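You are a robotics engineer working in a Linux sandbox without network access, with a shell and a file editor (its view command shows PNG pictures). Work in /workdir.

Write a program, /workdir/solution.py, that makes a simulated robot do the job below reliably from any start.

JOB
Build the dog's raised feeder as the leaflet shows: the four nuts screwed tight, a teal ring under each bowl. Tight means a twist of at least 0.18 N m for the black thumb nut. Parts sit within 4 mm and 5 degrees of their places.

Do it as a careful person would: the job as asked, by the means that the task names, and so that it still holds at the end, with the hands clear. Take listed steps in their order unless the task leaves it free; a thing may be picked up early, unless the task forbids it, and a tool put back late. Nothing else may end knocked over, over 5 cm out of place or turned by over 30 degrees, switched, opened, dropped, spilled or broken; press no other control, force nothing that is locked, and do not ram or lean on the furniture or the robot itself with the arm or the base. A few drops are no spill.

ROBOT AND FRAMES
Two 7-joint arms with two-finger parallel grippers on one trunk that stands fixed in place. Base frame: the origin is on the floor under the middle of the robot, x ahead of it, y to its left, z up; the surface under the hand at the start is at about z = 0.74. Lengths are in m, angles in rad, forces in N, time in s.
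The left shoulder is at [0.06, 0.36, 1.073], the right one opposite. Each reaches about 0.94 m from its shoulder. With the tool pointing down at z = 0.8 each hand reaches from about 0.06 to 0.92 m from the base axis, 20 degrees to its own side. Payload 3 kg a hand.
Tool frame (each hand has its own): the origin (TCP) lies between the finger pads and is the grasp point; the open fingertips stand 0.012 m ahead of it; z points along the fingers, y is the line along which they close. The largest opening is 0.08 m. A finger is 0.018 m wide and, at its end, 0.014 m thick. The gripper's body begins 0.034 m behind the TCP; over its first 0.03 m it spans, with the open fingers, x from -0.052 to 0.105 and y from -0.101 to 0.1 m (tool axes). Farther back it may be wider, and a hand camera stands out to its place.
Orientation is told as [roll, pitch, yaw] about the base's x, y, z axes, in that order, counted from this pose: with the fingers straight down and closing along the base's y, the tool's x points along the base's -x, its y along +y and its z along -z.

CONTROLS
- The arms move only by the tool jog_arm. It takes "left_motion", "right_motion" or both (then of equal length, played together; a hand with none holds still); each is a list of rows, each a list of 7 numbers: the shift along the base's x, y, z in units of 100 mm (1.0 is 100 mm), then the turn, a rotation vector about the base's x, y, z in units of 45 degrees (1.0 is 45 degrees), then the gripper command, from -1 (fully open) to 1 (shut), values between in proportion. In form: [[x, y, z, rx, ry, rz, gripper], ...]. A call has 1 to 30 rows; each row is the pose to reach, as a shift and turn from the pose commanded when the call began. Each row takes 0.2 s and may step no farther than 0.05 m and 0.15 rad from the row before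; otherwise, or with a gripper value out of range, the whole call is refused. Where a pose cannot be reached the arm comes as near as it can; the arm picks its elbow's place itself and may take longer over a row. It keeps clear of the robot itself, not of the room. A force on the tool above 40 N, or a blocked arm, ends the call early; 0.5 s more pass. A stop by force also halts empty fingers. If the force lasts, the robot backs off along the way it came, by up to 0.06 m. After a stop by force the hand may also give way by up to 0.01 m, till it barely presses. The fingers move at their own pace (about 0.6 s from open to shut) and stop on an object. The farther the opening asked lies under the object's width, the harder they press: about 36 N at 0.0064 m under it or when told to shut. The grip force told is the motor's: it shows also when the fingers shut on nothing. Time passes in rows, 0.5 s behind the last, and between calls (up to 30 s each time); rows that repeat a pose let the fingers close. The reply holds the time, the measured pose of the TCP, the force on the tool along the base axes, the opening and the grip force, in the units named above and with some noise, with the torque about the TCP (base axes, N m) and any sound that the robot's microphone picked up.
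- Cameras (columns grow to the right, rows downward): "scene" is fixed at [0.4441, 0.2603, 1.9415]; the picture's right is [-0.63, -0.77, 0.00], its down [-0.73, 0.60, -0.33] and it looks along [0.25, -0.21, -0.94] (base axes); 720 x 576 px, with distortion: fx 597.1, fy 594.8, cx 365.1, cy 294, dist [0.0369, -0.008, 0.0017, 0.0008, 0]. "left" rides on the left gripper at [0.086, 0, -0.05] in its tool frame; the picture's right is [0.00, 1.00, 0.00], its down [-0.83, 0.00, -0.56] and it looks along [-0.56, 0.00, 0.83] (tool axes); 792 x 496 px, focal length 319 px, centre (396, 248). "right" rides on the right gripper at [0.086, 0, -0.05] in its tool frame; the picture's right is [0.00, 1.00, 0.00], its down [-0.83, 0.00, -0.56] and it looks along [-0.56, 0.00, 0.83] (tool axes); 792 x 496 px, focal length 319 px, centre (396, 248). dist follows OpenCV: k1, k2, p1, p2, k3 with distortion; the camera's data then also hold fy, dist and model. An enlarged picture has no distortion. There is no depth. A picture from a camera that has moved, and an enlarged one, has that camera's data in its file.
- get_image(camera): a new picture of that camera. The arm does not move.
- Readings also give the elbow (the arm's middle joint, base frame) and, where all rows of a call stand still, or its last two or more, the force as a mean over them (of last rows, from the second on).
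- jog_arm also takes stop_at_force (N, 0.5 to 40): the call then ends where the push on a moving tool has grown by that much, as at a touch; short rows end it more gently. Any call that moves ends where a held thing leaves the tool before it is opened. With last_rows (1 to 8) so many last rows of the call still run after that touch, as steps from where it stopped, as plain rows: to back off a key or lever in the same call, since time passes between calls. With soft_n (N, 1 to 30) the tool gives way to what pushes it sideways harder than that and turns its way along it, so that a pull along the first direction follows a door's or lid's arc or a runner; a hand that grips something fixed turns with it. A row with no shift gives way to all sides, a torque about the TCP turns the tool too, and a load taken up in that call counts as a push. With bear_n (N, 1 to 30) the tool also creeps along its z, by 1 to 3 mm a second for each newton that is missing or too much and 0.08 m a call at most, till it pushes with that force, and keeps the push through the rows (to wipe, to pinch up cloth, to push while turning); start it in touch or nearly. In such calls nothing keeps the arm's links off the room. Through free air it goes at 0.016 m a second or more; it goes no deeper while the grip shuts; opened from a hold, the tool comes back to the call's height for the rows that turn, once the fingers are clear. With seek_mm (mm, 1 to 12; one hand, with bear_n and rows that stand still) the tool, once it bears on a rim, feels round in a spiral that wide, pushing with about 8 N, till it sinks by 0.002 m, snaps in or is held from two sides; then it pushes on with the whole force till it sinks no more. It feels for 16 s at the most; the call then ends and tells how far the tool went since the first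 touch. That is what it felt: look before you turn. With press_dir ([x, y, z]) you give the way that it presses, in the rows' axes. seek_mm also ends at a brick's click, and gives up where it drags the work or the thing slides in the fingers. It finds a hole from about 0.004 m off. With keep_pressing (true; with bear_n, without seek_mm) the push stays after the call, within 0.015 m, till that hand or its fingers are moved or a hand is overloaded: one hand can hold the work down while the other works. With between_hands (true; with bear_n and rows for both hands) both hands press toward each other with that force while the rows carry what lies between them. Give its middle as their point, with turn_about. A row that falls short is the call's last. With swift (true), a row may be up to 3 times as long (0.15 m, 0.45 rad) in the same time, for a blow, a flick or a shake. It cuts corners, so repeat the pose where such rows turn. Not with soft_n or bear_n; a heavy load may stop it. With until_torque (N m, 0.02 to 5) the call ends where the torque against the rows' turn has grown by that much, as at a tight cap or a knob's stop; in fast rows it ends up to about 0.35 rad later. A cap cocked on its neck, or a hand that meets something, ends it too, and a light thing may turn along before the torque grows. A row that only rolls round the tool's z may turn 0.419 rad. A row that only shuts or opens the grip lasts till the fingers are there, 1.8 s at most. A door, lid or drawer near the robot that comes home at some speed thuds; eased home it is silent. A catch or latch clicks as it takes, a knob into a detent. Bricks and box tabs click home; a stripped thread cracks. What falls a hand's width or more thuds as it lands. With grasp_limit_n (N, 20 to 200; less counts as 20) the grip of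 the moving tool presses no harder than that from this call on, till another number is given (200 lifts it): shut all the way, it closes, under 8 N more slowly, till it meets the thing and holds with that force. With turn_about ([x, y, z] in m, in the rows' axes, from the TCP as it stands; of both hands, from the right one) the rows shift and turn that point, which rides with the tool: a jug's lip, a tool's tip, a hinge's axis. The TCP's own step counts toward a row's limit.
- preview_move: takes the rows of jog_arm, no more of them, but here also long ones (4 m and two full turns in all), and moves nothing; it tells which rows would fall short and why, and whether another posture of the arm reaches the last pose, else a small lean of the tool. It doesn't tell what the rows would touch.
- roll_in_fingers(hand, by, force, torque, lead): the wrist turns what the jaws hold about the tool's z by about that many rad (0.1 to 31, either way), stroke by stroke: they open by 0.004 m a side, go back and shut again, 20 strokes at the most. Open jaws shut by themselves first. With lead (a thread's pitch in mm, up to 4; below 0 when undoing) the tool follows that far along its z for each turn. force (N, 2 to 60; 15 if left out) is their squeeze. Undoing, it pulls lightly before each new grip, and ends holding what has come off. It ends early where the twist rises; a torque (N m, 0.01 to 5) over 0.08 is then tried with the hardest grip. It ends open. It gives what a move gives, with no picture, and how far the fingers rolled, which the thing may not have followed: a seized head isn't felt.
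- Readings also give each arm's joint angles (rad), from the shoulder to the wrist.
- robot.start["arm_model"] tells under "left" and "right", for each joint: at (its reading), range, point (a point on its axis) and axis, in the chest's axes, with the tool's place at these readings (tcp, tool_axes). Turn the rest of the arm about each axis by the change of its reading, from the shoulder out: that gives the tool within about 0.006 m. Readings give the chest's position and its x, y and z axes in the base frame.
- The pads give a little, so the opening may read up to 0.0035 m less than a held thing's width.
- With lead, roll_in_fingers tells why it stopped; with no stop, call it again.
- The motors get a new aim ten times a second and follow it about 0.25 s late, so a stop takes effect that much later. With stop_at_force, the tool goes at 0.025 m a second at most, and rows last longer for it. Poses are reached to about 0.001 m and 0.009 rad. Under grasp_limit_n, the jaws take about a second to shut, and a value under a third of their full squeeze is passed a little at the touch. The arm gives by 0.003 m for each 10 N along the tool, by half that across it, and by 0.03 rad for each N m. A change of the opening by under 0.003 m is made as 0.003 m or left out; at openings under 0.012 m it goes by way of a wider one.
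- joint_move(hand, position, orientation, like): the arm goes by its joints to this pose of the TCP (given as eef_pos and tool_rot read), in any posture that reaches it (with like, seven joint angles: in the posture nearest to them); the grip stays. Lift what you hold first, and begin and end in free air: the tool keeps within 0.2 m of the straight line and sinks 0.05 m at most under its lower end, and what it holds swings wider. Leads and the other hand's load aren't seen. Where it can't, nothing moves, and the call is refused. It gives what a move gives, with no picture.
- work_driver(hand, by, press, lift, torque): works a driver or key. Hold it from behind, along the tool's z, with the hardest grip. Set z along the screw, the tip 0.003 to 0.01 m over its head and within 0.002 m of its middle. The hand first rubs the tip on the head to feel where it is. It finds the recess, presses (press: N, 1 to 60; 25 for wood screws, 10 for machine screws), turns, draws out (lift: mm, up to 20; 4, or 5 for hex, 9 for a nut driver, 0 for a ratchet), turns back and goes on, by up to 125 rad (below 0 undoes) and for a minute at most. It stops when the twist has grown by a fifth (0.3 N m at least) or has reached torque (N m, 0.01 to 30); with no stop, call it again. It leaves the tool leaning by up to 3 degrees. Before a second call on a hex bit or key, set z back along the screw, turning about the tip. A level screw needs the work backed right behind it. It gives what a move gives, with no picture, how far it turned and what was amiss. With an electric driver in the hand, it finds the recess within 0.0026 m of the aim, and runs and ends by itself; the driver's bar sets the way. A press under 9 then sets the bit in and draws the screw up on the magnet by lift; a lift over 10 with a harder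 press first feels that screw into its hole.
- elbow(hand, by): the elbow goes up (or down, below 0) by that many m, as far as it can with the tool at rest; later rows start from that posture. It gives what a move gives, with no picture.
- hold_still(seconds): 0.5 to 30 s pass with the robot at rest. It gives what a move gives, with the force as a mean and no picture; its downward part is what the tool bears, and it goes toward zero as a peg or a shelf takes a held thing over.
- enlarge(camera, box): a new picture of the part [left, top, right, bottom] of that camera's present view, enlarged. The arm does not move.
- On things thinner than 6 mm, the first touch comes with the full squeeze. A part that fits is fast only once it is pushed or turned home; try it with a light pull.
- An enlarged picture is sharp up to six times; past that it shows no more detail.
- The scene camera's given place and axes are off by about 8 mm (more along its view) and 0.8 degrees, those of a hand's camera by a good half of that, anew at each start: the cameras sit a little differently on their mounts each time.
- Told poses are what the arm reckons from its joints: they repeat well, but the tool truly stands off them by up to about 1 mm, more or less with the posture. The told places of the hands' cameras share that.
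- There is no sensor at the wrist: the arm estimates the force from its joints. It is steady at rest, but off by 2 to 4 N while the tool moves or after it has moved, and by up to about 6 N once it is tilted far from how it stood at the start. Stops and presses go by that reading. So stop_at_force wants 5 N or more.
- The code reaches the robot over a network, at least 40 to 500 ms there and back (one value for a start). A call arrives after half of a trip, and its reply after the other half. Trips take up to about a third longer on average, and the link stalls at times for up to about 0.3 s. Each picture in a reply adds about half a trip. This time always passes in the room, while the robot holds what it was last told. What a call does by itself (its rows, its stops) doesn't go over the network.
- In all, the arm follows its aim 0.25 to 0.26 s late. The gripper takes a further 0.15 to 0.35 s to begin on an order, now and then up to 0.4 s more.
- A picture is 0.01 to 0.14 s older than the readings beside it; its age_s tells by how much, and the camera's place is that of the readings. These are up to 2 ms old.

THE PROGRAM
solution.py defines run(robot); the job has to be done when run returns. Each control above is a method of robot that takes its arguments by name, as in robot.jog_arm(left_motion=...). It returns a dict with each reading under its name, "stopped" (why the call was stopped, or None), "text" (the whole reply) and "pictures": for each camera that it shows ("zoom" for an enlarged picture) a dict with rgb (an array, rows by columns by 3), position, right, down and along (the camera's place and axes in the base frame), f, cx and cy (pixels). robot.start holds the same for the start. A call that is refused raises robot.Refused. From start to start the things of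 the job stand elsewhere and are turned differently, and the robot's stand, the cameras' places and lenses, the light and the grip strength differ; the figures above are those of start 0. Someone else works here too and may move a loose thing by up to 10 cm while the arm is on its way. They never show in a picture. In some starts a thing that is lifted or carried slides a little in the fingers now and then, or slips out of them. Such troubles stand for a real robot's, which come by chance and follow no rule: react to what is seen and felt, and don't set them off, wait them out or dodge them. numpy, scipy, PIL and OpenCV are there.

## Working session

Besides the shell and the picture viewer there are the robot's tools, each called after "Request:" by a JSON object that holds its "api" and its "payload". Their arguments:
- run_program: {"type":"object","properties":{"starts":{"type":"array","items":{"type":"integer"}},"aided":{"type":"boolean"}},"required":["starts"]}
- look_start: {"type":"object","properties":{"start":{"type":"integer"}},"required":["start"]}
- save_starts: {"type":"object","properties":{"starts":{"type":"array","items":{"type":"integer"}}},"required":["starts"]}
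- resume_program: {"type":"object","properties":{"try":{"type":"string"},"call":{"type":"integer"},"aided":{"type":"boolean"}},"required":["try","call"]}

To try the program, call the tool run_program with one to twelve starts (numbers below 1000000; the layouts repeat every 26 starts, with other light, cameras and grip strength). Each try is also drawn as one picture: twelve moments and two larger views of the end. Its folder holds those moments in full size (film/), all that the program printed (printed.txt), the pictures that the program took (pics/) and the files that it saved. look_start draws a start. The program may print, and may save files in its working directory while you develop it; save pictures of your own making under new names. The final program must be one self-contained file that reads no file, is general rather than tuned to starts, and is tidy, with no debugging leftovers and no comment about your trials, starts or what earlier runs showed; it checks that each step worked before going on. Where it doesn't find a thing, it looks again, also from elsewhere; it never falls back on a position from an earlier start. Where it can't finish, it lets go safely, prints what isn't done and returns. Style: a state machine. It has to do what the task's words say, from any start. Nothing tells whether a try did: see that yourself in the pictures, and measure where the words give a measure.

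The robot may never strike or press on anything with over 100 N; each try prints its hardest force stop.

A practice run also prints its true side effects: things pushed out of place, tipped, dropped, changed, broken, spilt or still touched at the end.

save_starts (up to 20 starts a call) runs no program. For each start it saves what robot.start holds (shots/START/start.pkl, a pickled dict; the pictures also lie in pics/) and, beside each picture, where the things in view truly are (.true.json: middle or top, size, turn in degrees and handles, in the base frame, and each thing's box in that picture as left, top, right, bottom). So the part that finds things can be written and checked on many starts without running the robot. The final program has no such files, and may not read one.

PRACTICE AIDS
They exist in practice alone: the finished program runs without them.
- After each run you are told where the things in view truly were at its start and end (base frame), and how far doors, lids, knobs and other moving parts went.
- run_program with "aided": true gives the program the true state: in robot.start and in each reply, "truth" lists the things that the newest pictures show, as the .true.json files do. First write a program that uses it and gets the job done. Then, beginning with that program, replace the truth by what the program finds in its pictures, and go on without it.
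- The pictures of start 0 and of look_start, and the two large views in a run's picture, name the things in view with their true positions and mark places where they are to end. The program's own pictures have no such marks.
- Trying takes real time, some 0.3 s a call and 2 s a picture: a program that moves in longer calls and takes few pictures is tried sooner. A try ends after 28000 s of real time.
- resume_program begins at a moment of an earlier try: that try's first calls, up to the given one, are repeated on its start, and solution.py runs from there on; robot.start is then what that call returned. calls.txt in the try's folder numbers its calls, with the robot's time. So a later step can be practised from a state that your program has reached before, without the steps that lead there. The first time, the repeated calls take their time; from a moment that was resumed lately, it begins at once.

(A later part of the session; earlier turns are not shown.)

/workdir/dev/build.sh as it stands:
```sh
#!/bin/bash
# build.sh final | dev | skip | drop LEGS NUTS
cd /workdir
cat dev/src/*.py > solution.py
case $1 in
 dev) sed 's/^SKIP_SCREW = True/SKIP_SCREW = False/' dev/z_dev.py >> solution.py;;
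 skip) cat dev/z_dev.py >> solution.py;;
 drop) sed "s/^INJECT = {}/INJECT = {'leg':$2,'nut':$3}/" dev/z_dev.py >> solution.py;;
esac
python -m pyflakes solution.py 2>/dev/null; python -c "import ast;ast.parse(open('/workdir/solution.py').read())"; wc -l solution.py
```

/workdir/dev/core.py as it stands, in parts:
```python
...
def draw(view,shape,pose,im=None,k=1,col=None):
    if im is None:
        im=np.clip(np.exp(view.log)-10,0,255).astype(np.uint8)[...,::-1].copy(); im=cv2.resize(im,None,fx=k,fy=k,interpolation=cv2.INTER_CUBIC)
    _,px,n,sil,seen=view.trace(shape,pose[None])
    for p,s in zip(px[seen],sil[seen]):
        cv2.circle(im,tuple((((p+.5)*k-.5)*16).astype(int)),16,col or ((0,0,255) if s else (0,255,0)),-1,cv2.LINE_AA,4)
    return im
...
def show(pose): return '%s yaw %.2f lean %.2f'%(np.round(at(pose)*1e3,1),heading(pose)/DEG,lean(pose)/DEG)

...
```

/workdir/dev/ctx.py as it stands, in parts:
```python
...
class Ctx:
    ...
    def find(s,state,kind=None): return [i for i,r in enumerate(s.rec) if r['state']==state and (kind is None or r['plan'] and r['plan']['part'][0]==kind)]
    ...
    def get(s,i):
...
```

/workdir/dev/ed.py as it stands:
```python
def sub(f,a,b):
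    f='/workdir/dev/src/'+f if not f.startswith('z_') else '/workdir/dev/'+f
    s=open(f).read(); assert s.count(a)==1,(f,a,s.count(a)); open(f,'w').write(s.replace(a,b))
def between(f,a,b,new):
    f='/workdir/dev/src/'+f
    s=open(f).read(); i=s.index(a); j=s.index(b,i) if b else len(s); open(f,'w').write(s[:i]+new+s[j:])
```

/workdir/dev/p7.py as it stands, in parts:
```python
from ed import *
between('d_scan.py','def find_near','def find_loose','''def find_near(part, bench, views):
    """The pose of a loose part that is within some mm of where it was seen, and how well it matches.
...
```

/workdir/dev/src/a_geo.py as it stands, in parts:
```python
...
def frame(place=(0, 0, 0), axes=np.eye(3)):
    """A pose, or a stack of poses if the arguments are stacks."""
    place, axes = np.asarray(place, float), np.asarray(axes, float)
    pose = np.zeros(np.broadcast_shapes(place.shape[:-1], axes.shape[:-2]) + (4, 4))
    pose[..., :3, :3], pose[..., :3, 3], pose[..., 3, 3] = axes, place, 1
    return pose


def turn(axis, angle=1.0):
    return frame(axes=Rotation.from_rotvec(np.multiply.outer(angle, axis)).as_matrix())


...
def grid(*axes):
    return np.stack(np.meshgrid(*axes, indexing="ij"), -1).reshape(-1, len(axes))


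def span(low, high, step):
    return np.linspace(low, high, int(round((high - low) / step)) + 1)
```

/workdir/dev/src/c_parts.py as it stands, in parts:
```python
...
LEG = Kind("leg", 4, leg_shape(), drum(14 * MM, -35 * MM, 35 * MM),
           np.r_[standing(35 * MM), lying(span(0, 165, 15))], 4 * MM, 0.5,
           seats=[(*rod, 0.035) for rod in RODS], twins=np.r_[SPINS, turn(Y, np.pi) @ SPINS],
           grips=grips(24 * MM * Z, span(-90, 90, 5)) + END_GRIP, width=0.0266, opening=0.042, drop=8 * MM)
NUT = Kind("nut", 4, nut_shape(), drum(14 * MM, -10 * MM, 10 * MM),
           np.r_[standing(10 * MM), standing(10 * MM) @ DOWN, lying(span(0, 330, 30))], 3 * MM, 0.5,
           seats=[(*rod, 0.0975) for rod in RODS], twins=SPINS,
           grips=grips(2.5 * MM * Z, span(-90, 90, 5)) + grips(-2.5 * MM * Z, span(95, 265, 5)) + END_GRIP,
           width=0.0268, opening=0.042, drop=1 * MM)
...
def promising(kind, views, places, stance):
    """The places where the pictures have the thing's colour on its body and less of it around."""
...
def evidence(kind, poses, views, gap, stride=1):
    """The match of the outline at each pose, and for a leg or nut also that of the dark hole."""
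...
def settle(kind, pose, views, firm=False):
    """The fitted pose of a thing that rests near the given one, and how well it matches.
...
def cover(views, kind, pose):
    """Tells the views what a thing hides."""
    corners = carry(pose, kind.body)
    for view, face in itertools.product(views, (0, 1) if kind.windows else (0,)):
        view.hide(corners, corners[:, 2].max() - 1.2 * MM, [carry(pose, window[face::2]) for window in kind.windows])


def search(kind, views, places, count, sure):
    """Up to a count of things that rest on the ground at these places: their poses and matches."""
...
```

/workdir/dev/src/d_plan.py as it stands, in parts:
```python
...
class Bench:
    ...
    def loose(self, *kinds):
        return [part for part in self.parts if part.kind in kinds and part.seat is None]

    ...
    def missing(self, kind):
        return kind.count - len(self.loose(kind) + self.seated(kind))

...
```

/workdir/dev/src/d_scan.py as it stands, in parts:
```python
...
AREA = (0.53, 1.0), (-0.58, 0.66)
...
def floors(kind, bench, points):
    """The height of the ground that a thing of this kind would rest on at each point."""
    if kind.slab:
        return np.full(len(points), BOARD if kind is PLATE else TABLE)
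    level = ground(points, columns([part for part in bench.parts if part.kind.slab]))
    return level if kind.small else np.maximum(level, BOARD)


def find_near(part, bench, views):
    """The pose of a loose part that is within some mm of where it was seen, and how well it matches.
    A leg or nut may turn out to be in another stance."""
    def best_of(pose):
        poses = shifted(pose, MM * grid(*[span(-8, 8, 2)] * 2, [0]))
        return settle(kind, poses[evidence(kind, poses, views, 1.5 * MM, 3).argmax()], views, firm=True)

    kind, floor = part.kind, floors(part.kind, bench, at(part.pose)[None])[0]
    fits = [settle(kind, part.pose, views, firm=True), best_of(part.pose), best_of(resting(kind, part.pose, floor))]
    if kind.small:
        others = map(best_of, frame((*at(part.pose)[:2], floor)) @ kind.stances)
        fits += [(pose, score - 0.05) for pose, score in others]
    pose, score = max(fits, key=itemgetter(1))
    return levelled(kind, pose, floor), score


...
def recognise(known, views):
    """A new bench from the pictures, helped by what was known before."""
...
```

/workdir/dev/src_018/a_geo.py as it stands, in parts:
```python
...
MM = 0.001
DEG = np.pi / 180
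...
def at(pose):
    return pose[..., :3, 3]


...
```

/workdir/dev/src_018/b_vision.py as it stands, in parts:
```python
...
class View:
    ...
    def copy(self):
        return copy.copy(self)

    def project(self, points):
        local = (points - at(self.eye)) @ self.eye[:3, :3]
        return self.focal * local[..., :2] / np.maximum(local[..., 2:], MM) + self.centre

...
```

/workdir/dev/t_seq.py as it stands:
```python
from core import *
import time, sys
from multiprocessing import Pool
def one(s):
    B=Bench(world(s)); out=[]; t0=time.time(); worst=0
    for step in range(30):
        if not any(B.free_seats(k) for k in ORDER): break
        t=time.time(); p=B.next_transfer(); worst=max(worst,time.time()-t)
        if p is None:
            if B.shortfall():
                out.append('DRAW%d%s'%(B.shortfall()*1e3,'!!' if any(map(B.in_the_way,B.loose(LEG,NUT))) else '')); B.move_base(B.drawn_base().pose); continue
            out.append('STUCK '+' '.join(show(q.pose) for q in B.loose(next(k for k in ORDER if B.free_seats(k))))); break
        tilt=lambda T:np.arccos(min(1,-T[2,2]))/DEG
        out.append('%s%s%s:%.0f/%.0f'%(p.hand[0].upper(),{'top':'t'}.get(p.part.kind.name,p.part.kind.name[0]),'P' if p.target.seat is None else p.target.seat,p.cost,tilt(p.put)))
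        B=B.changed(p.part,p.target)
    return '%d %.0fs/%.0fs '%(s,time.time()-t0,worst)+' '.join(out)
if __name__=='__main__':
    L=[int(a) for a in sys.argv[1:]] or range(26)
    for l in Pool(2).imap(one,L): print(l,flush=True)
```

```bash
cd /workdir/dev; export OMP_NUM_THREADS=1 OPENBLAS_NUM_THREADS=1; python - <<'EOF'
from ed import *
sub('d_scan.py','for pose, score in others]','for pose, score in others if score > kind.sure + 0.05]')
EOF
cat > t_a.py <<'EOF'
from ctx import *
import time
C=Ctx('018_start118'); S=C.find('survey')
B,P,V=C.get(S[1]); V=V[:8]; N=recognise(B,V)
true=frame((0.9065,0.365,0.7615))@turn(Z,162*DEG)@turn(Y,90*DEG)
p,s=settle(LEG,true,V); print(show(p),s)
places=grid(*(span(*l,LEG.step) for l in AREA),[0]); places[:,2]=floors(LEG,N,places)
print('floor',places[norm((places-at(true))[:,:2],axis=1)<0.004])
for st in LEG.stances:
    Q=promising(LEG,V,places,st); d=norm(at(Q)-at(p),axis=1); near=Q[d<0.007]
    print(len(Q),len(near),'min d %.1f'%(d.min()*1e3),evidence(LEG,near,V,LEG.step,len(LEG.shape.edges)//30|1).round(2) if len(near) else '',evidence(LEG,near,V,0.7*LEG.step,3).round(2) if len(near) else '')
poses=np.concatenate([promising(LEG,V,places,st) for st in LEG.stances]); r=evidence(LEG,poses,V,LEG.step,len(LEG.shape.edges)//30|1); print(np.sort(r)[::-1][[0,100,1499]])
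poses=poses[np.argsort(-r)[:1500]]; sc=evidence(LEG,poses,V,0.7*LEG.step,3)
for i in np.argsort(-sc)[:14]: print(round(sc[i],2),at(poses[i]).round(3),poses[i][:3,2].round(2),round(settle(LEG,poses[i],V)[1],2))
ims=[]
for v in V:
    u=v.project(at(p)).astype(int)
    if 0<u[0]<792 and 0<u[1]<496:
        im=draw(v,LEG.shape,p,k=4); im=cv2.copyMakeBorder(im,200,200,200,200,0); ims.append(im[4*u[1]:4*u[1]+400,4*u[0]:4*u[0]+400])
cv2.imwrite('/tmp/a.png',np.hstack(ims[:4]))
EOF
python t_a.py
```

```text
[906.5 365.4 762. ] yaw -21.18 lean 90.68 0.7018011043668064
floor [[0.90358974 0.364      0.748     ]
 [0.90760684 0.364      0.748     ]
 [0.90760684 0.368      0.748     ]]
4000 0 min d 22.1  
600 2 min d 2.9 [0.25 0.24] [0.21 0.21]
600 0 min d 11.8  
600 0 min d 14.0  
600 0 min d 18.4  
600 0 min d 48.5  
600 0 min d 11.0  
600 0 min d 59.9  
600 0 min d 51.1  
600 0 min d 41.3  
600 0 min d 10.7  
600 3 min d 1.9 [0.4  0.42 0.36] [0.33 0.38 0.33]
600 2 min d 5.5 [0.3  0.43] [0.21 0.35]
[0.47402363 0.29496797 0.16632196]
0.41 [0.916 0.364 0.762] [-0.97  0.26  0.  ] 0.35
0.4 [ 0.651 -0.316  0.762] [0. 1. 0.] 0.37
0.4 [ 0.651 -0.32   0.762] [0. 1. 0.] 0.35
0.39 [ 0.651 -0.312  0.762] [0. 1. 0.] 0.37
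0.38 [0.908 0.364 0.762] [-0.87  0.5   0.  ] 0.7
0.37 [ 0.671 -0.296  0.762] [1. 0. 0.] 0.21
0.35 [0.912 0.368 0.762] [-0.97  0.26  0.  ] 0.7
0.33 [ 0.651 -0.196  0.762] [0. 1. 0.] 0.25
0.33 [0.904 0.364 0.762] [-0.87  0.5   0.  ] 0.7
0.33 [0.912 0.364 0.762] [-0.87  0.5   0.  ] 0.7
0.33 [ 0.671 -0.3    0.762] [1. 0. 0.] 0.23
0.33 [ 0.651 -0.308  0.762] [0. 1. 0.] 0.35
0.33 [0.663 0.3   0.762] [1. 0. 0.] 0.25
0.32 [0.936 0.356 0.762] [-0.97  0.26  0.  ] 0.27
```

View /tmp/a.png

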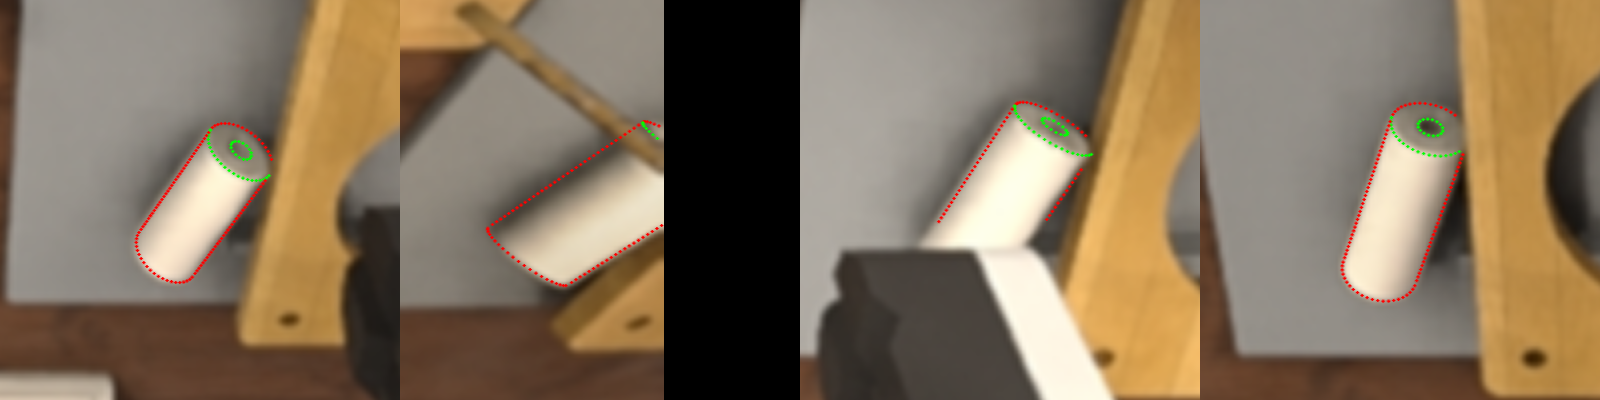

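```bash
cd /workdir/dev; export OMP_NUM_THREADS=1 OPENBLAS_NUM_THREADS=1; cat > p8.py <<'EOF'
from ed import *
between('c_parts.py','def search','def find_hold','''def search(kind, views, places, count, sure):
    """Up to a count of things that rest on the ground at these places: their poses and matches."""
    def near(pose, distance):
        return norm(at(poses) - at(pose), axis=1) < distance

    poses = np.concatenate([promising(kind, views, places, stance) for stance in kind.stances])
    if len(poses) > 1500:
        rough = evidence(kind, poses, views, kind.step, len(kind.shape.edges) // 30 | 1)
        poses = poses[np.argsort(-rough)[:1500]]
    scores, found = evidence(kind, poses, views, 0.7 * kind.step, 3), []
    for _ in range(count + (7 if kind.small else 3)):
        if len(found) == count or not (scores > 0.2).any():
            break
        here, fits = near(poses[scores.argmax()], max(kind.radius, 40 * MM)), []
        while len(fits) < (8 if kind.small else 4) and (scores[here] > 0.6 * max([0.3] + [s for _, s in fits])).any():
            best = poses[(scores * here).argmax()]
            fits.append(settle(kind, best, views))
            scores[near(best, (1.6 if kind.small else 2.5) * kind.step) & (poses[:, :3, 2] @ best[:3, 2] > 0.98)] = 0
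        pose, score = max(fits, key=itemgetter(1))
        scores[near(pose, 1.7 * kind.radius)] = 0
        if score > sure:
            found.append((pose, score))
            cover(views, kind, pose)
            changed = near(pose, 0.12) & (scores > 0) & (len(found) < count)
            scores[changed] = evidence(kind, poses[changed], views, 0.7 * kind.step, 3)
    return found


''')
EOF
python p8.py; cat > t_a.py <<'EOF'
from ctx import *
import time
C=Ctx('018_start118'); S=C.find('survey')
for i in S[1:]:
    B,P,V=C.get(i); t=time.time(); N=recognise(B,[v.copy() for v in V[:8]]); print(len(V),'%.0fs'%(time.time()-t),[show(p.pose) for p in N.loose(LEG)],N.missing(LEG),N.missing(NUT))
EOF
python t_a.py; cat t_rec.py; timeout 500 python t_rec.py 2>&1 | cut -c1-200 | tail -40
```

```text
24 5s ['[906.5 365.4 761.5] yaw 70.08 lean 90.00'] 0 0
from core import *
import time,sys
from multiprocessing import Pool
def one(run):
    V=survey_views(run); t=time.time(); B=recognise(Bench(),[v.copy() for v in V]); t1=time.time()-t
    W=world(int(run.split('start')[1])); o=[]
    t=time.time(); B2=recognise(B,[v.copy() for v in V]); t2=time.time()-t
    for b in (B,B2):
        e={}
        for p in b.parts:
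            d=min((w for w in W if w.kind is p.kind),key=lambda w:norm(at(w.pose)-at(p.pose))); e[p.kind.name]=max(e.get(p.kind.name,0),norm(at(d.pose)-at(p.pose))*1e3)
        o.append('%d '%len(b.parts)+' '.join('%.0f'%v for v in e.values()))
    return '%s %.0fs %.0fs '%(run,t1,t2)+' | '.join(o)
cv2.setNumThreads(1)
for l in Pool(2).imap(one,RUNS): print(l,flush=True)
011_start31 18s 2s 16 1 1 2 2 1 1 4 1 | 16 1 1 2 2 1 1 4 1
011_start37 19s 2s 16 1 1 1 2 0 2 3 2 | 16 1 1 1 2 0 2 3 2
011_start40 19s 2s 16 2 2 4 2 2 3 3 3 | 16 2 2 2 2 2 3 3 3
011_start46 17s 2s 16 2 1 3 2 1 3 4 2 | 16 2 1 4 2 1 1 4 2
013_start53 25s 2s 16 1 1 1 1 1 0 1 1 | 16 1 1 1 1 0 0 1 1
013_start55 27s 2s 16 4 1 4 3 1 2 6 5 | 16 4 1 4 3 1 2 6 5
013_start57 25s 2s 16 1 1 2 2 0 0 2 2 | 16 1 1 2 2 0 0 2 2
013_start58 27s 2s 16 1 0 1 2 0 1 2 2 | 16 1 1 1 2 0 1 2 2
013_start60 24s 2s 16 2 1 3 3 1 2 2 3 | 16 2 1 3 3 1 2 2 3
013_start64 27s 2s 16 1 1 2 2 1 2 1 2 | 16 1 1 2 2 1 2 1 2
013_start66 26s 2s 16 2 1 3 2 1 2 3 2 | 16 2 1 3 2 1 1 3 2
013_start71 27s 2s 16 2 3 3 3 2 3 4 3 | 16 2 3 3 3 2 3 4 3
013_start72 26s 2s 16 1 1 1 1 1 1 3 2 | 16 1 1 2 1 1 1 3 2
013_start73 26s 2s 16 2 0 3 2 0 2 1 1 | 16 2 0 3 2 0 2 1 1
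013_start75 28s 3s 16 1 1 2 2 1 1 3 1 | 16 1 1 2 2 1 1 3 1
013_start77 27s 3s 16 1 1 1 2 1 1 1 2 | 16 1 1 1 2 1 1 2 2
```

```bash
cd /workdir/dev; export OMP_NUM_THREADS=1 OPENBLAS_NUM_THREADS=1; timeout 560 python t_seq.py | cut -c1-170; ./build.sh drop 2 2
```

```text
0 15s/3s RnP:2/0 Ll0:2/0 Rl3:3/15 LnP:3/10 Ll1:3/20 DRAW38 Ll2:4/30 Lt0:1/0 Ln0:2/0 Ln1:2/5 Rn3:2/5 Ln2:2/0 Rr1:3/10 Lr0:3/0 Rb1:5/13 Rb0:5/13
1 15s/3s LnP:2/0 Ll2:2/5 RnP:3/15 Ll0:3/5 Ll1:2/5 DRAW38 Ll3:3/25 Lt0:1/0 Ln0:2/0 Ln2:2/0 Ln1:2/5 Rn3:2/5 Rr1:2/0 Lr0:3/0 Rb1:5/13 Rb0:5/13
2 17s/4s Rl2:2/0 Ll0:2/0 Rl3:2/10 Ll1:3/20 DRAW20 Lt0:1/0 Ln0:2/0 Ln1:2/0 Rn3:4/20 Ln2:3/25 Rr1:3/0 Rr0:3/0 Rb1:5/13 Rb0:5/13
3 21s/4s Ll2:2/0 RnP:2/10 Ll0:2/0 Ll1:3/20 LnP:4/10 DRAW59 Ll3:4/35 LnP:11/45 Lt0:1/0 Rn2:2/0 Ln0:2/0 Rn3:2/10 Ln1:4/20 Rr1:3/10 Lr0:3/0 Rb1:5/13 Rb0:5/13
4 20s/4s LnP:2/0 Ll0:2/0 LnP:2/0 LnP:2/0 Ll2:2/5 Ll1:3/15 DRAW38 Ll3:4/35 Lt0:1/0 Ln0:2/0 Ln2:2/0 Ln1:2/0 Rn3:2/5 Rr1:3/0 Lr0:3/0 Rb1:5/13 Rb0:5/13
5 23s/5s Ll0:2/0 Rl2:2/0 RnP:2/0 Ll1:3/20 LnP:3/10 LnP:3/10 DRAW59 Ll3:8/45 Lt0:1/0 Ln1:2/0 Ln2:2/0 Rn3:2/5 Ln0:2/0 Rr1:2/0 Lr0:3/0 Rb1:5/13 Rb0:5/13
6 15s/3s LnP:2/0 Ll0:2/0 Rl2:2/0 Rl3:2/15 Ll1:3/20 DRAW38 LnP:10/35 Lt0:1/0 Ln0:2/0 Ln1:2/0 Ln2:4/25 Rn3:5/30 Rr1:2/0 Lr0:3/0 Rb1:5/13 Rb0:5/13
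7 26s/5s Ll0:2/0 RnP:2/0 Ll2:2/5 Rl3:2/15 Ll1:3/20 LnP:7/15 DRAW38 Lt0:1/0 Ln1:2/0 Rn2:2/0 Ln0:2/0 Rn3:3/25 Rr1:3/10 Lr0:3/0 Rb1:5/13 Rb0:5/13
8 20s/4s RnP:2/0 LnP:2/5 Ll0:2/0 Ll2:3/5 Ll1:2/5 DRAW38 Ll3:3/25 LnP:9/30 Lt0:1/0 Rn2:2/0 Ln0:2/0 Ln1:3/25 Rn3:3/25 Rr1:3/0 Lr0:3/0 Rb1:5/13 Rb0:5/13
9 14s/3s RnP:2/0 Ll0:2/0 Ll2:3/5 Rl3:3/15 Ll1:3/20 DRAW38 Lt0:1/0 Ln0:2/0 Rn2:2/0 Rn3:2/10 Ln1:3/10 Rr1:3/0 Lr0:3/0 Rb1:5/13 Rb0:5/13
10 14s/3s RnP:2/5 Ll0:2/5 Rl3:3/20 Ll1:3/20 Ll2:4/30 DRAW38 Lt0:1/0 Rn2:2/0 Ln1:2/0 Ln0:2/0 Rn3:3/20 Rr1:3/10 Lr0:3/0 Rb1:5/13 Rb0:5/13
11 14s/3s RnP:2/0 LnP:2/0 Ll0:2/0 Ll2:3/5 Ll1:3/20 DRAW38 Ll3:9/40 Lt0:1/0 Rn2:2/0 Ln0:2/0 Ln1:3/20 Rn3:6/45 Rr0:3/10 Rr1:3/0 Rb1:5/13 Rb0:5/13
12 28s/6s RnP:2/0 RnP:2/5 Ll0:2/0 Ll2:2/0 LnP:2/0 Ll1:2/5 Ll3:3/20 DRAW59 LnP:14/45 Lt0:1/0 Rn2:2/5 Ln0:2/0 Ln1:2/0 Ln3:4/25 Rr1:3/10 Lr0:3/0 Rb1:5/13 Rb0:7/16
13 11s/2s Ll2:2/5 Ll0:2/0 Rl3:3/15 Ll1:3/20 DRAW38 Lt0:1/0 Ln1:2/0 Ln2:2/0 Ln0:2/10 Rn3:4/25 Rr1:3/0 Lr0:3/0 Rb1:5/13 Rb0:5/13
14 11s/3s RnP:2/5 Ll0:2/0 Ll2:2/10 Rl3:3/30 DRAW88 Ll1:5/40 Lt0:1/0 Rn3:2/5 Ln0:3/0 Ln2:2/0 Ln1:3/15 Rr1:3/0 Rr0:3/0 Rb1:5/13 Rb0:5/13
15 10s/2s Ll0:2/0 Rl3:2/15 Ll1:3/20 Ll2:4/30 DRAW38 Lt0:1/0 Ln1:2/0 Ln2:2/0 Ln0:2/0 Rn3:3/25 Rr1:3/0 Lr0:3/0 Rb1:5/13 Rb0:5/13
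16 24s/4s RnP:2/0 Ll0:2/0 LnP:2/0 Ll2:2/0 LnP:2/5 Ll1:3/20 DRAW59 Ll3:5/35 Lt0:1/0 Rn2:2/0 Ln0:2/0 Ln1:2/0 Rn3:4/25 Rr1:2/0 Lr0:3/0 Rb1:5/13 Rb0:5/13
17 17s/3s LnP:2/0 Ll0:2/0 Ll2:2/5 Ll1:3/20 DRAW38 Ll3:8/45 Lt0:1/0 Ln0:2/0 Ln1:2/5 Rn2:3/10 Rn3:3/25 Rr1:3/0 Lr0:3/0 Rb1:5/13 Rb0:5/13
18 15s/3s LnP:2/0 LnP:2/0 Ll0:2/0 Ll1:2/5 Ll2:3/20 DRAW20 Ll3:5/40 Lt0:1/0 Ln0:2/0 Ln1:2/0 Rn2:3/10 Rn3:3/15 Rr1:3/0 Rr0:3/0 Rb1:5/13 Rb0:5/13
19 10s/2s Ll0:2/0 Rl3:2/15 Ll2:3/15 DRAW38 Ll1:4/30 Lt0:1/0 Ln1:2/0 Ln0:2/0 Rn3:4/30 Rn2:6/45 Rr1:2/0 Lr0:3/0 Rb1:5/13 Rb0:5/13
20 13s/3s LnP:2/0 Ll0:2/0 Ll1:3/20 DRAW59 Ll3:5/35 LnP:7/30 Rl2:12/40 Lt0:1/0 Ln1:2/0 Ln2:2/0 Ln0:2/0 Ln3:2/10 Lr0:3/0 Rr1:3/0 Rb1:5/13 Rb0:7/16
21 19s/4s RnP:2/5 Ll2:2/0 Ll0:2/5 LnP:2/5 Ll1:3/20 Rl3:4/30 DRAW38 Lt0:1/0 Rn2:2/5 Ln0:2/0 Ln1:2/0 Rn3:4/30 Rr1:3/0 Rr0:3/0 Rb1:5/13 Rb0:5/13
22 15s/3s LnP:2/0 Ll0:2/0 Ll2:2/5 LnP:2/0 Ll1:4/25 DRAW38 Ll3:4/30 Lt0:1/0 Ln1:2/0 Ln2:2/0 Ln0:2/0 Rn3:5/30 Rr1:3/0 Lr0:3/0 Rb1:5/13 Rb0:5/13
23 12s/3s Ll0:2/0 Ll2:2/0 LnP:2/0 Ll1:2/10 Ll3:3/25 DRAW59 Lt0:1/0 Ln2:2/0 Ln1:2/0 Ln0:2/0 Ln3:2/5 Lr0:3/0 Rr1:3/0 Rb1:5/13 Rb0:7/16
24 13s/3s LnP:2/0 RnP:2/5 Ll0:2/0 Ll2:2/10 Ll1:3/20 DRAW38 Ll3:6/45 Lt0:1/0 Ln2:2/0 Ln1:2/0 Ln0:2/0 Rn3:2/5 Rr1:3/0 Lr0:3/0 Rb1:5/13 Rb0:5/13
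25 17s/3s LnP:2/0 RnP:2/5 Ll0:2/0 Ll2:2/10 Rl3:2/15 DRAW38 Ll1:4/30 LnP:4/25 Lt0:1/0 Ln2:2/0 Ln0:2/0 Rn3:2/5 Ln1:3/15 Rr1:2/0 Lr0:3/0 Rb1:5/13 Rb0:5/13
1744 solution.py
```

Request:
{"api": "run_program", "payload": {"starts": [130,133,138,144,150,153], "aided": true}}

```text
start 130: the program ran to its end; ended at 866 s after 391 calls; force stops 0; side effects: feeder leg on the floor; picture: runs/019_start130/film.png
truly, at the start (base frame, m): feeder base middle [0.765, 0.085, 0.8], turned -90.0 degrees; feeder top middle [0.763, 0.483, 0.767], turned 0.0 degrees; white leg middle [0.903, 0.35, 0.783], turned -180.0 degrees; white leg middle [0.911, 0.233, 0.775], turned 175.0 degrees; white leg middle [0.708, 0.343, 0.783], turned -98.0 degrees; white leg middle [0.554, 0.305, 0.775], turned -89.0 degrees; teal ring middle [0.605, -0.254, 0.755], turned 96.0 degrees; small steel bowl middle [0.846, -0.197, 0.772], turned -1.0 degrees; teal ring middle [0.646, -0.444, 0.754], turned -67.0 degrees; small steel bowl middle [0.851, -0.407, 0.772], turned 162.0 degrees; black thumb nut middle [0.566, 0.234, 0.75], turned 178.0 degrees; black thumb nut middle [0.621, 0.142, 0.75], turned 121.0 degrees; black thumb nut middle [0.794, 0.352, 0.758], turned -176.0 degrees; black thumb nut middle [0.631, 0.226, 0.75], turned 25.0 degrees; grey bowl board middle [0.745, -0.275, 0.744], turned -90.0 degrees; grey parts board middle [0.763, 0.435, 0.751], turned 0.0 degrees
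truly, at the end (base frame, m): feeder base middle [0.726, 0.08, 0.8], turned -90.0 degrees; feeder top middle [0.763, 0.483, 0.767], turned 0.0 degrees; white leg middle [0.796, 0.24, 0.796], turned 171.0 degrees; white leg middle [0.658, -0.081, 0.796], turned 124.0 degrees; white leg middle [0.655, 0.24, 0.796], turned -142.0 degrees; white leg middle [0.354, 0.264, 0.013], turned -42.0 degrees; teal ring middle [0.605, -0.254, 0.755], turned 96.0 degrees; small steel bowl middle [0.846, -0.197, 0.772], turned -1.0 degrees; teal ring middle [0.646, -0.444, 0.754], turned -67.0 degrees; small steel bowl middle [0.851, -0.407, 0.772], turned 162.0 degrees; black thumb nut middle [0.566, 0.234, 0.75], turned 178.0 degrees; black thumb nut middle [0.733, -0.318, 0.758], turned 87.0 degrees; black thumb nut middle [0.599, 0.342, 0.758], turned -106.0 degrees; black thumb nut middle [0.75, 0.335, 0.758], turned 55.0 degrees
carry: injected drop
fetch: injected drop
Not found: 1 leg(s)
fetch: injected drop
Not found: 2 leg(s)
fetch: injected drop
Not found: 2 leg(s)
Not found: 1 leg(s)
Not done: 1 leg(s) not in place
Not done: 1 top(s) not in place
Not done: 4 nut(s) not in place
Not done: 2 ring(s) not in place
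Not done: 2 bowl(s) not in place

start 133: the program ran to its end; ended at 576 s after 259 calls; force stops 0; side effects: none; picture: runs/019_start133/film.png
truly, at the start (base frame, m): feeder base middle [0.765, 0.135, 0.8], turned -90.0 degrees; feeder top middle [0.763, 0.533, 0.767], turned 0.0 degrees; white leg middle [0.903, 0.4, 0.783], turned 180.0 degrees; white leg middle [0.72, 0.405, 0.783], turned 113.0 degrees; white leg middle [0.94, 0.341, 0.783], turned -26.0 degrees; white leg middle [0.768, 0.365, 0.783], turned 180.0 degrees; teal ring middle [0.665, -0.182, 0.755], turned -79.0 degrees; small steel bowl middle [0.876, -0.154, 0.772], turned -8.0 degrees; teal ring middle [0.642, -0.393, 0.754], turned 129.0 degrees; small steel bowl middle [0.827, -0.311, 0.772], turned 90.0 degrees; black thumb nut middle [0.934, 0.221, 0.75], turned -62.0 degrees; black thumb nut middle [0.576, 0.258, 0.75], turned 10.0 degrees; black thumb nut middle [0.631, 0.306, 0.75], turned 71.0 degrees; black thumb nut middle [0.568, 0.31, 0.75], turned -16.0 degrees; grey bowl board middle [0.749, -0.233, 0.744], turned -90.0 degrees
truly, at the end (base frame, m): feeder base middle [0.707, 0.135, 0.8], turned -90.0 degrees; feeder top middle [0.763, 0.533, 0.767], turned 0.0 degrees; white leg middle [0.961, 0.378, 0.759], turned -92.0 degrees; white leg middle [0.637, 0.296, 0.796], turned 94.0 degrees; white leg middle [0.95, 0.299, 0.753], turned 6.0 degrees; white leg middle [0.636, -0.025, 0.796], turned -91.0 degrees; teal ring middle [0.665, -0.182, 0.755], turned -79.0 degrees; small steel bowl middle [0.876, -0.154, 0.772], turned -8.0 degrees; teal ring middle [0.642, -0.393, 0.754], turned 129.0 degrees; small steel bowl middle [0.827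, -0.311, 0.772], turned 90.0 degrees; black thumb nut middle [0.616, -0.281, 0.758], turned -81.0 degrees; black thumb nut middle [0.739, 0.399, 0.758], turned -50.0 degrees; black thumb nut middle [0.805, 0.399, 0.758], turned 81.0 degrees; black thumb nut middle [0.568, 0.31, 0.75], turned -16.0 degrees
carry: injected drop
fetch: injected drop
carry: injected drop
fetch: injected drop
Not done: 2 leg(s) not in place
Not done: 1 top(s) not in place
Not done: 4 nut(s) not in place
Not done: 2 ring(s) not in place
Not done: 2 bowl(s) not in place

start 138: the program ran to its end; ended at 687 s after 337 calls; force stops 0; side effects: none; picture: runs/019_start138/film.png
truly, at the start (base frame, m): feeder base middle [0.765, 0.085, 0.8], turned -90.0 degrees; feeder top middle [0.763, 0.483, 0.767], turned 0.0 degrees; white leg middle [0.903, 0.35, 0.783], turned 180.0 degrees; white leg middle [0.858, 0.315, 0.783], turned 180.0 degrees; white leg middle [0.705, 0.355, 0.783], turned 34.0 degrees; white leg middle [0.81, 0.351, 0.783], turned 112.0 degrees; teal ring middle [0.667, -0.197, 0.755], turned 90.0 degrees; small steel bowl middle [0.823, -0.197, 0.772], turned 90.0 degrees; teal ring middle [0.637, -0.409, 0.755], turned -120.0 degrees; small steel bowl middle [0.883, -0.395, 0.772], turned -48.0 degrees; black thumb nut middle [0.928, 0.244, 0.75], turned -68.0 degrees; black thumb nut middle [0.634, 0.074, 0.75], turned 103.0 degrees; black thumb nut middle [0.59, 0.161, 0.75], turned -161.0 degrees; black thumb nut middle [0.607, 0.246, 0.75], turned 159.0 degrees; grey bowl board middle [0.745, -0.275, 0.744], turned -90.0 degrees; grey parts board middle [0.763, 0.435, 0.751], turned 0.0 degrees
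truly, at the end (base frame, m): feeder base middle [0.725, 0.085, 0.8], turned -90.0 degrees; feeder top middle [0.763, 0.483, 0.767], turned 0.0 degrees; white leg middle [0.796, 0.245, 0.796], turned 161.0 degrees; white leg middle [0.655, -0.074, 0.796], turned 111.0 degrees; white leg middle [0.735, 0.366, 0.775], turned 28.0 degrees; white leg middle [0.656, 0.245, 0.796], turned 102.0 degrees; teal ring middle [0.667, -0.197, 0.755], turned 90.0 degrees; small steel bowl middle [0.823, -0.197, 0.772], turned 90.0 degrees; teal ring middle [0.637, -0.409, 0.755], turned -120.0 degrees; small steel bowl middle [0.883, -0.395, 0.772], turned -48.0 degrees; black thumb nut middle [0.901, 0.34, 0.758], turned -18.0 degrees; black thumb nut middle [0.733, -0.329, 0.758], turned 83.0 degrees; black thumb nut middle [0.59, 0.161, 0.75], turned -161.0 degrees; black thumb nut middle [0.622, -0.293, 0.758], turned 148.0 degrees
carry: injected drop
carry: injected drop
carry: injected drop
Not found: 1 leg(s)
carry: the leg sits too badly in the fingers
Not found: 1 leg(s)
Not done: 1 leg(s) not in place
Not done: 1 top(s) not in place
Not done: 4 nut(s) not in place
Not done: 2 ring(s) not in place
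Not done: 2 bowl(s) not in place

start 144: the program ran to its end; ended at 646 s after 348 calls; force stops 0; side effects: none; picture: runs/019_start144/film.png
truly, at the start (base frame, m): feeder base middle [0.815, 0.085, 0.8], turned -90.0 degrees; feeder top middle [0.813, 0.483, 0.767], turned 0.0 degrees; white leg middle [0.953, 0.35, 0.783], turned 180.0 degrees; white leg middle [0.818, 0.356, 0.783], turned -173.0 degrees; white leg middle [0.863, 0.35, 0.783], turned 180.0 degrees; white leg middle [0.628, 0.079, 0.775], turned -28.0 degrees; teal ring middle [0.669, -0.21, 0.755], turned 28.0 degrees; small steel bowl middle [0.873, -0.197, 0.772], turned 90.0 degrees; teal ring middle [0.698, -0.415, 0.755], turned -174.0 degrees; small steel bowl middle [0.896, -0.442, 0.771], turned 9.0 degrees; black thumb nut middle [0.751, 0.359, 0.758], turned -143.0 degrees; black thumb nut middle [0.607, 0.317, 0.75], turned 76.0 degrees; black thumb nut middle [0.693, 0.35, 0.758], turned 180.0 degrees; black thumb nut middle [0.659, 0.163, 0.75], turned -41.0 degrees; grey bowl board middle [0.795, -0.275, 0.744], turned -90.0 degrees; grey parts board middle [0.813, 0.435, 0.751], turned 0.0 degrees
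truly, at the end (base frame, m): feeder base middle [0.726, 0.084, 0.8], turned -90.0 degrees; feeder top middle [0.726, 0.083, 0.836], turned 90.0 degrees; white leg middle [0.655, -0.076, 0.796], turned 160.0 degrees; white leg middle [0.796, -0.077, 0.796], turned -87.0 degrees; teal ring middle [0.669, -0.21, 0.755], turned 28.0 degrees; small steel bowl middle [0.873, -0.197, 0.772], turned 90.0 degrees; teal ring middle [0.698, -0.415, 0.755], turned -174.0 degrees; small steel bowl middle [0.896, -0.442, 0.771], turned 9.0 degrees; black thumb nut middle [0.656, -0.076, 0.858], turned -115.0 degrees; black thumb nut middle [0.797, 0.243, 0.858], turned 66.0 degrees; black thumb nut middle [0.657, 0.244, 0.858], turned -179.0 degrees; black thumb nut middle [0.796, -0.077, 0.858], turned -35.0 degrees
fetch: injected drop
fetch: injected drop
fetch: the fingers missed the nut
carry: injected drop
Not done: 2 ring(s) not in place
Not done: 2 bowl(s) not in place
Not done: 1 nut(s) not tight

start 150: the program ran to its end; ended at 834 s after 476 calls; force stops 0; side effects: none; picture: runs/019_start150/film.png
truly, at the start (base frame, m): feeder base middle [0.765, 0.185, 0.8], turned -90.0 degrees; feeder top middle [0.76, 0.587, 0.767], turned 0.0 degrees; white leg middle [0.901, 0.455, 0.783], turned -180.0 degrees; white leg middle [0.944, 0.308, 0.775], turned 164.0 degrees; white leg middle [0.549, 0.355, 0.753], turned 171.0 degrees; white leg middle [0.6, 0.326, 0.775], turned -28.0 degrees; teal ring middle [0.667, -0.097, 0.755], turned 90.0 degrees; small steel bowl middle [0.823, -0.136, 0.772], turned 86.0 degrees; teal ring middle [0.667, -0.253, 0.755], turned 90.0 degrees; small steel bowl middle [0.858, -0.341, 0.771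], turned -66.0 degrees; black thumb nut middle [0.926, 0.256, 0.75], turned 85.0 degrees; black thumb nut middle [0.669, 0.468, 0.758], turned -3.0 degrees; black thumb nut middle [0.605, 0.24, 0.75], turned 86.0 degrees; black thumb nut middle [0.593, 0.443, 0.758], turned 12.0 degrees; grey bowl board middle [0.745, -0.175, 0.744], turned -90.0 degrees
truly, at the end (base frame, m): feeder base middle [0.702, 0.179, 0.8], turned -90.0 degrees; feeder top middle [0.702, 0.179, 0.836], turned 90.0 degrees; white leg middle [0.772, 0.339, 0.796], turned 165.0 degrees; white leg middle [0.773, 0.019, 0.796], turned 135.0 degrees; white leg middle [0.631, 0.338, 0.796], turned -73.0 degrees; white leg middle [0.632, 0.019, 0.796], turned 128.0 degrees; teal ring middle [0.667, -0.097, 0.755], turned 90.0 degrees; small steel bowl middle [0.823, -0.136, 0.772], turned 86.0 degrees; teal ring middle [0.667, -0.253, 0.755], turned 90.0 degrees; small steel bowl middle [0.858, -0.341, 0.771], turned -66.0 degrees; black thumb nut middle [0.633, 0.019, 0.858], turned 42.0 degrees; black thumb nut middle [0.632, 0.339, 0.858], turned -3.0 degrees; black thumb nut middle [0.773, 0.019, 0.858], turned 68.0 degrees; black thumb nut middle [0.772, 0.339, 0.858], turned 1.0 degrees
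carry: injected drop
carry: injected drop
fetch: injected drop
fetch: the hand did not get to the leg
fetch: the nut is not where it was
fetch: stopped in row 7 (left hand): the held thing left the tool; the commanded pose is now the measured one
release: the leg does not sit in its place
release: the base is not where it was
Not done: 2 ring(s) not in place
Not done: 2 bowl(s) not in place
Not done: 1 nut(s) not tight

start 153: the program ran to its end; ended at 619 s after 340 calls; force stops 0; side effects: none; picture: runs/019_start153/film.png
truly, at the start (base frame, m): feeder base middle [0.765, 0.185, 0.8], turned -90.0 degrees; feeder top middle [0.775, 0.588, 0.767], turned -1.0 degrees; white leg middle [0.913, 0.453, 0.783], turned 179.0 degrees; white leg middle [0.552, 0.149, 0.775], turned -100.0 degrees; white leg middle [0.823, 0.454, 0.783], turned 179.0 degrees; white leg middle [0.628, 0.328, 0.775], turned -24.0 degrees; teal ring middle [0.656, -0.123, 0.755], turned 90.0 degrees; small steel bowl middle [0.834, -0.118, 0.772], turned 11.0 degrees; teal ring middle [0.656, -0.279, 0.755], turned 90.0 degrees; small steel bowl middle [0.844, -0.322, 0.772], turned 108.0 degrees; black thumb nut middle [0.733, 0.456, 0.758], turned 179.0 degrees; black thumb nut middle [0.556, 0.448, 0.75], turned -14.0 degrees; black thumb nut middle [0.598, 0.21, 0.75], turned -41.0 degrees; black thumb nut middle [0.636, 0.458, 0.758], turned 74.0 degrees; grey bowl board middle [0.734, -0.201, 0.744], turned -90.0 degrees
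truly, at the end (base frame, m): feeder base middle [0.709, 0.185, 0.8], turned -90.0 degrees; feeder top middle [0.708, 0.186, 0.836], turned 90.0 degrees; white leg middle [0.779, 0.026, 0.796], turned 151.0 degrees; white leg middle [0.639, 0.346, 0.796], turned -83.0 degrees; white leg middle [0.638, 0.026, 0.796], turned 152.0 degrees; white leg middle [0.781, 0.345, 0.796], turned -15.0 degrees; teal ring middle [0.656, -0.123, 0.755], turned 90.0 degrees; small steel bowl middle [0.834, -0.118, 0.772], turned 11.0 degrees; teal ring middle [0.656, -0.279, 0.755], turned 90.0 degrees; small steel bowl middle [0.844, -0.322, 0.772], turned 108.0 degrees; black thumb nut middle [0.78, 0.345, 0.858], turned -159.0 degrees; black thumb nut middle [0.779, 0.025, 0.858], turned -7.0 degrees; black thumb nut middle [0.64, 0.346, 0.858], turned -12.0 degrees; black thumb nut middle [0.639, 0.026, 0.858], turned 74.0 degrees
carry: injected drop
carry: injected drop
carry: injected drop
carry: injected drop
Not done: 2 ring(s) not in place
Not done: 2 bowl(s) not in place
Not done: 1 nut(s) not tight
```

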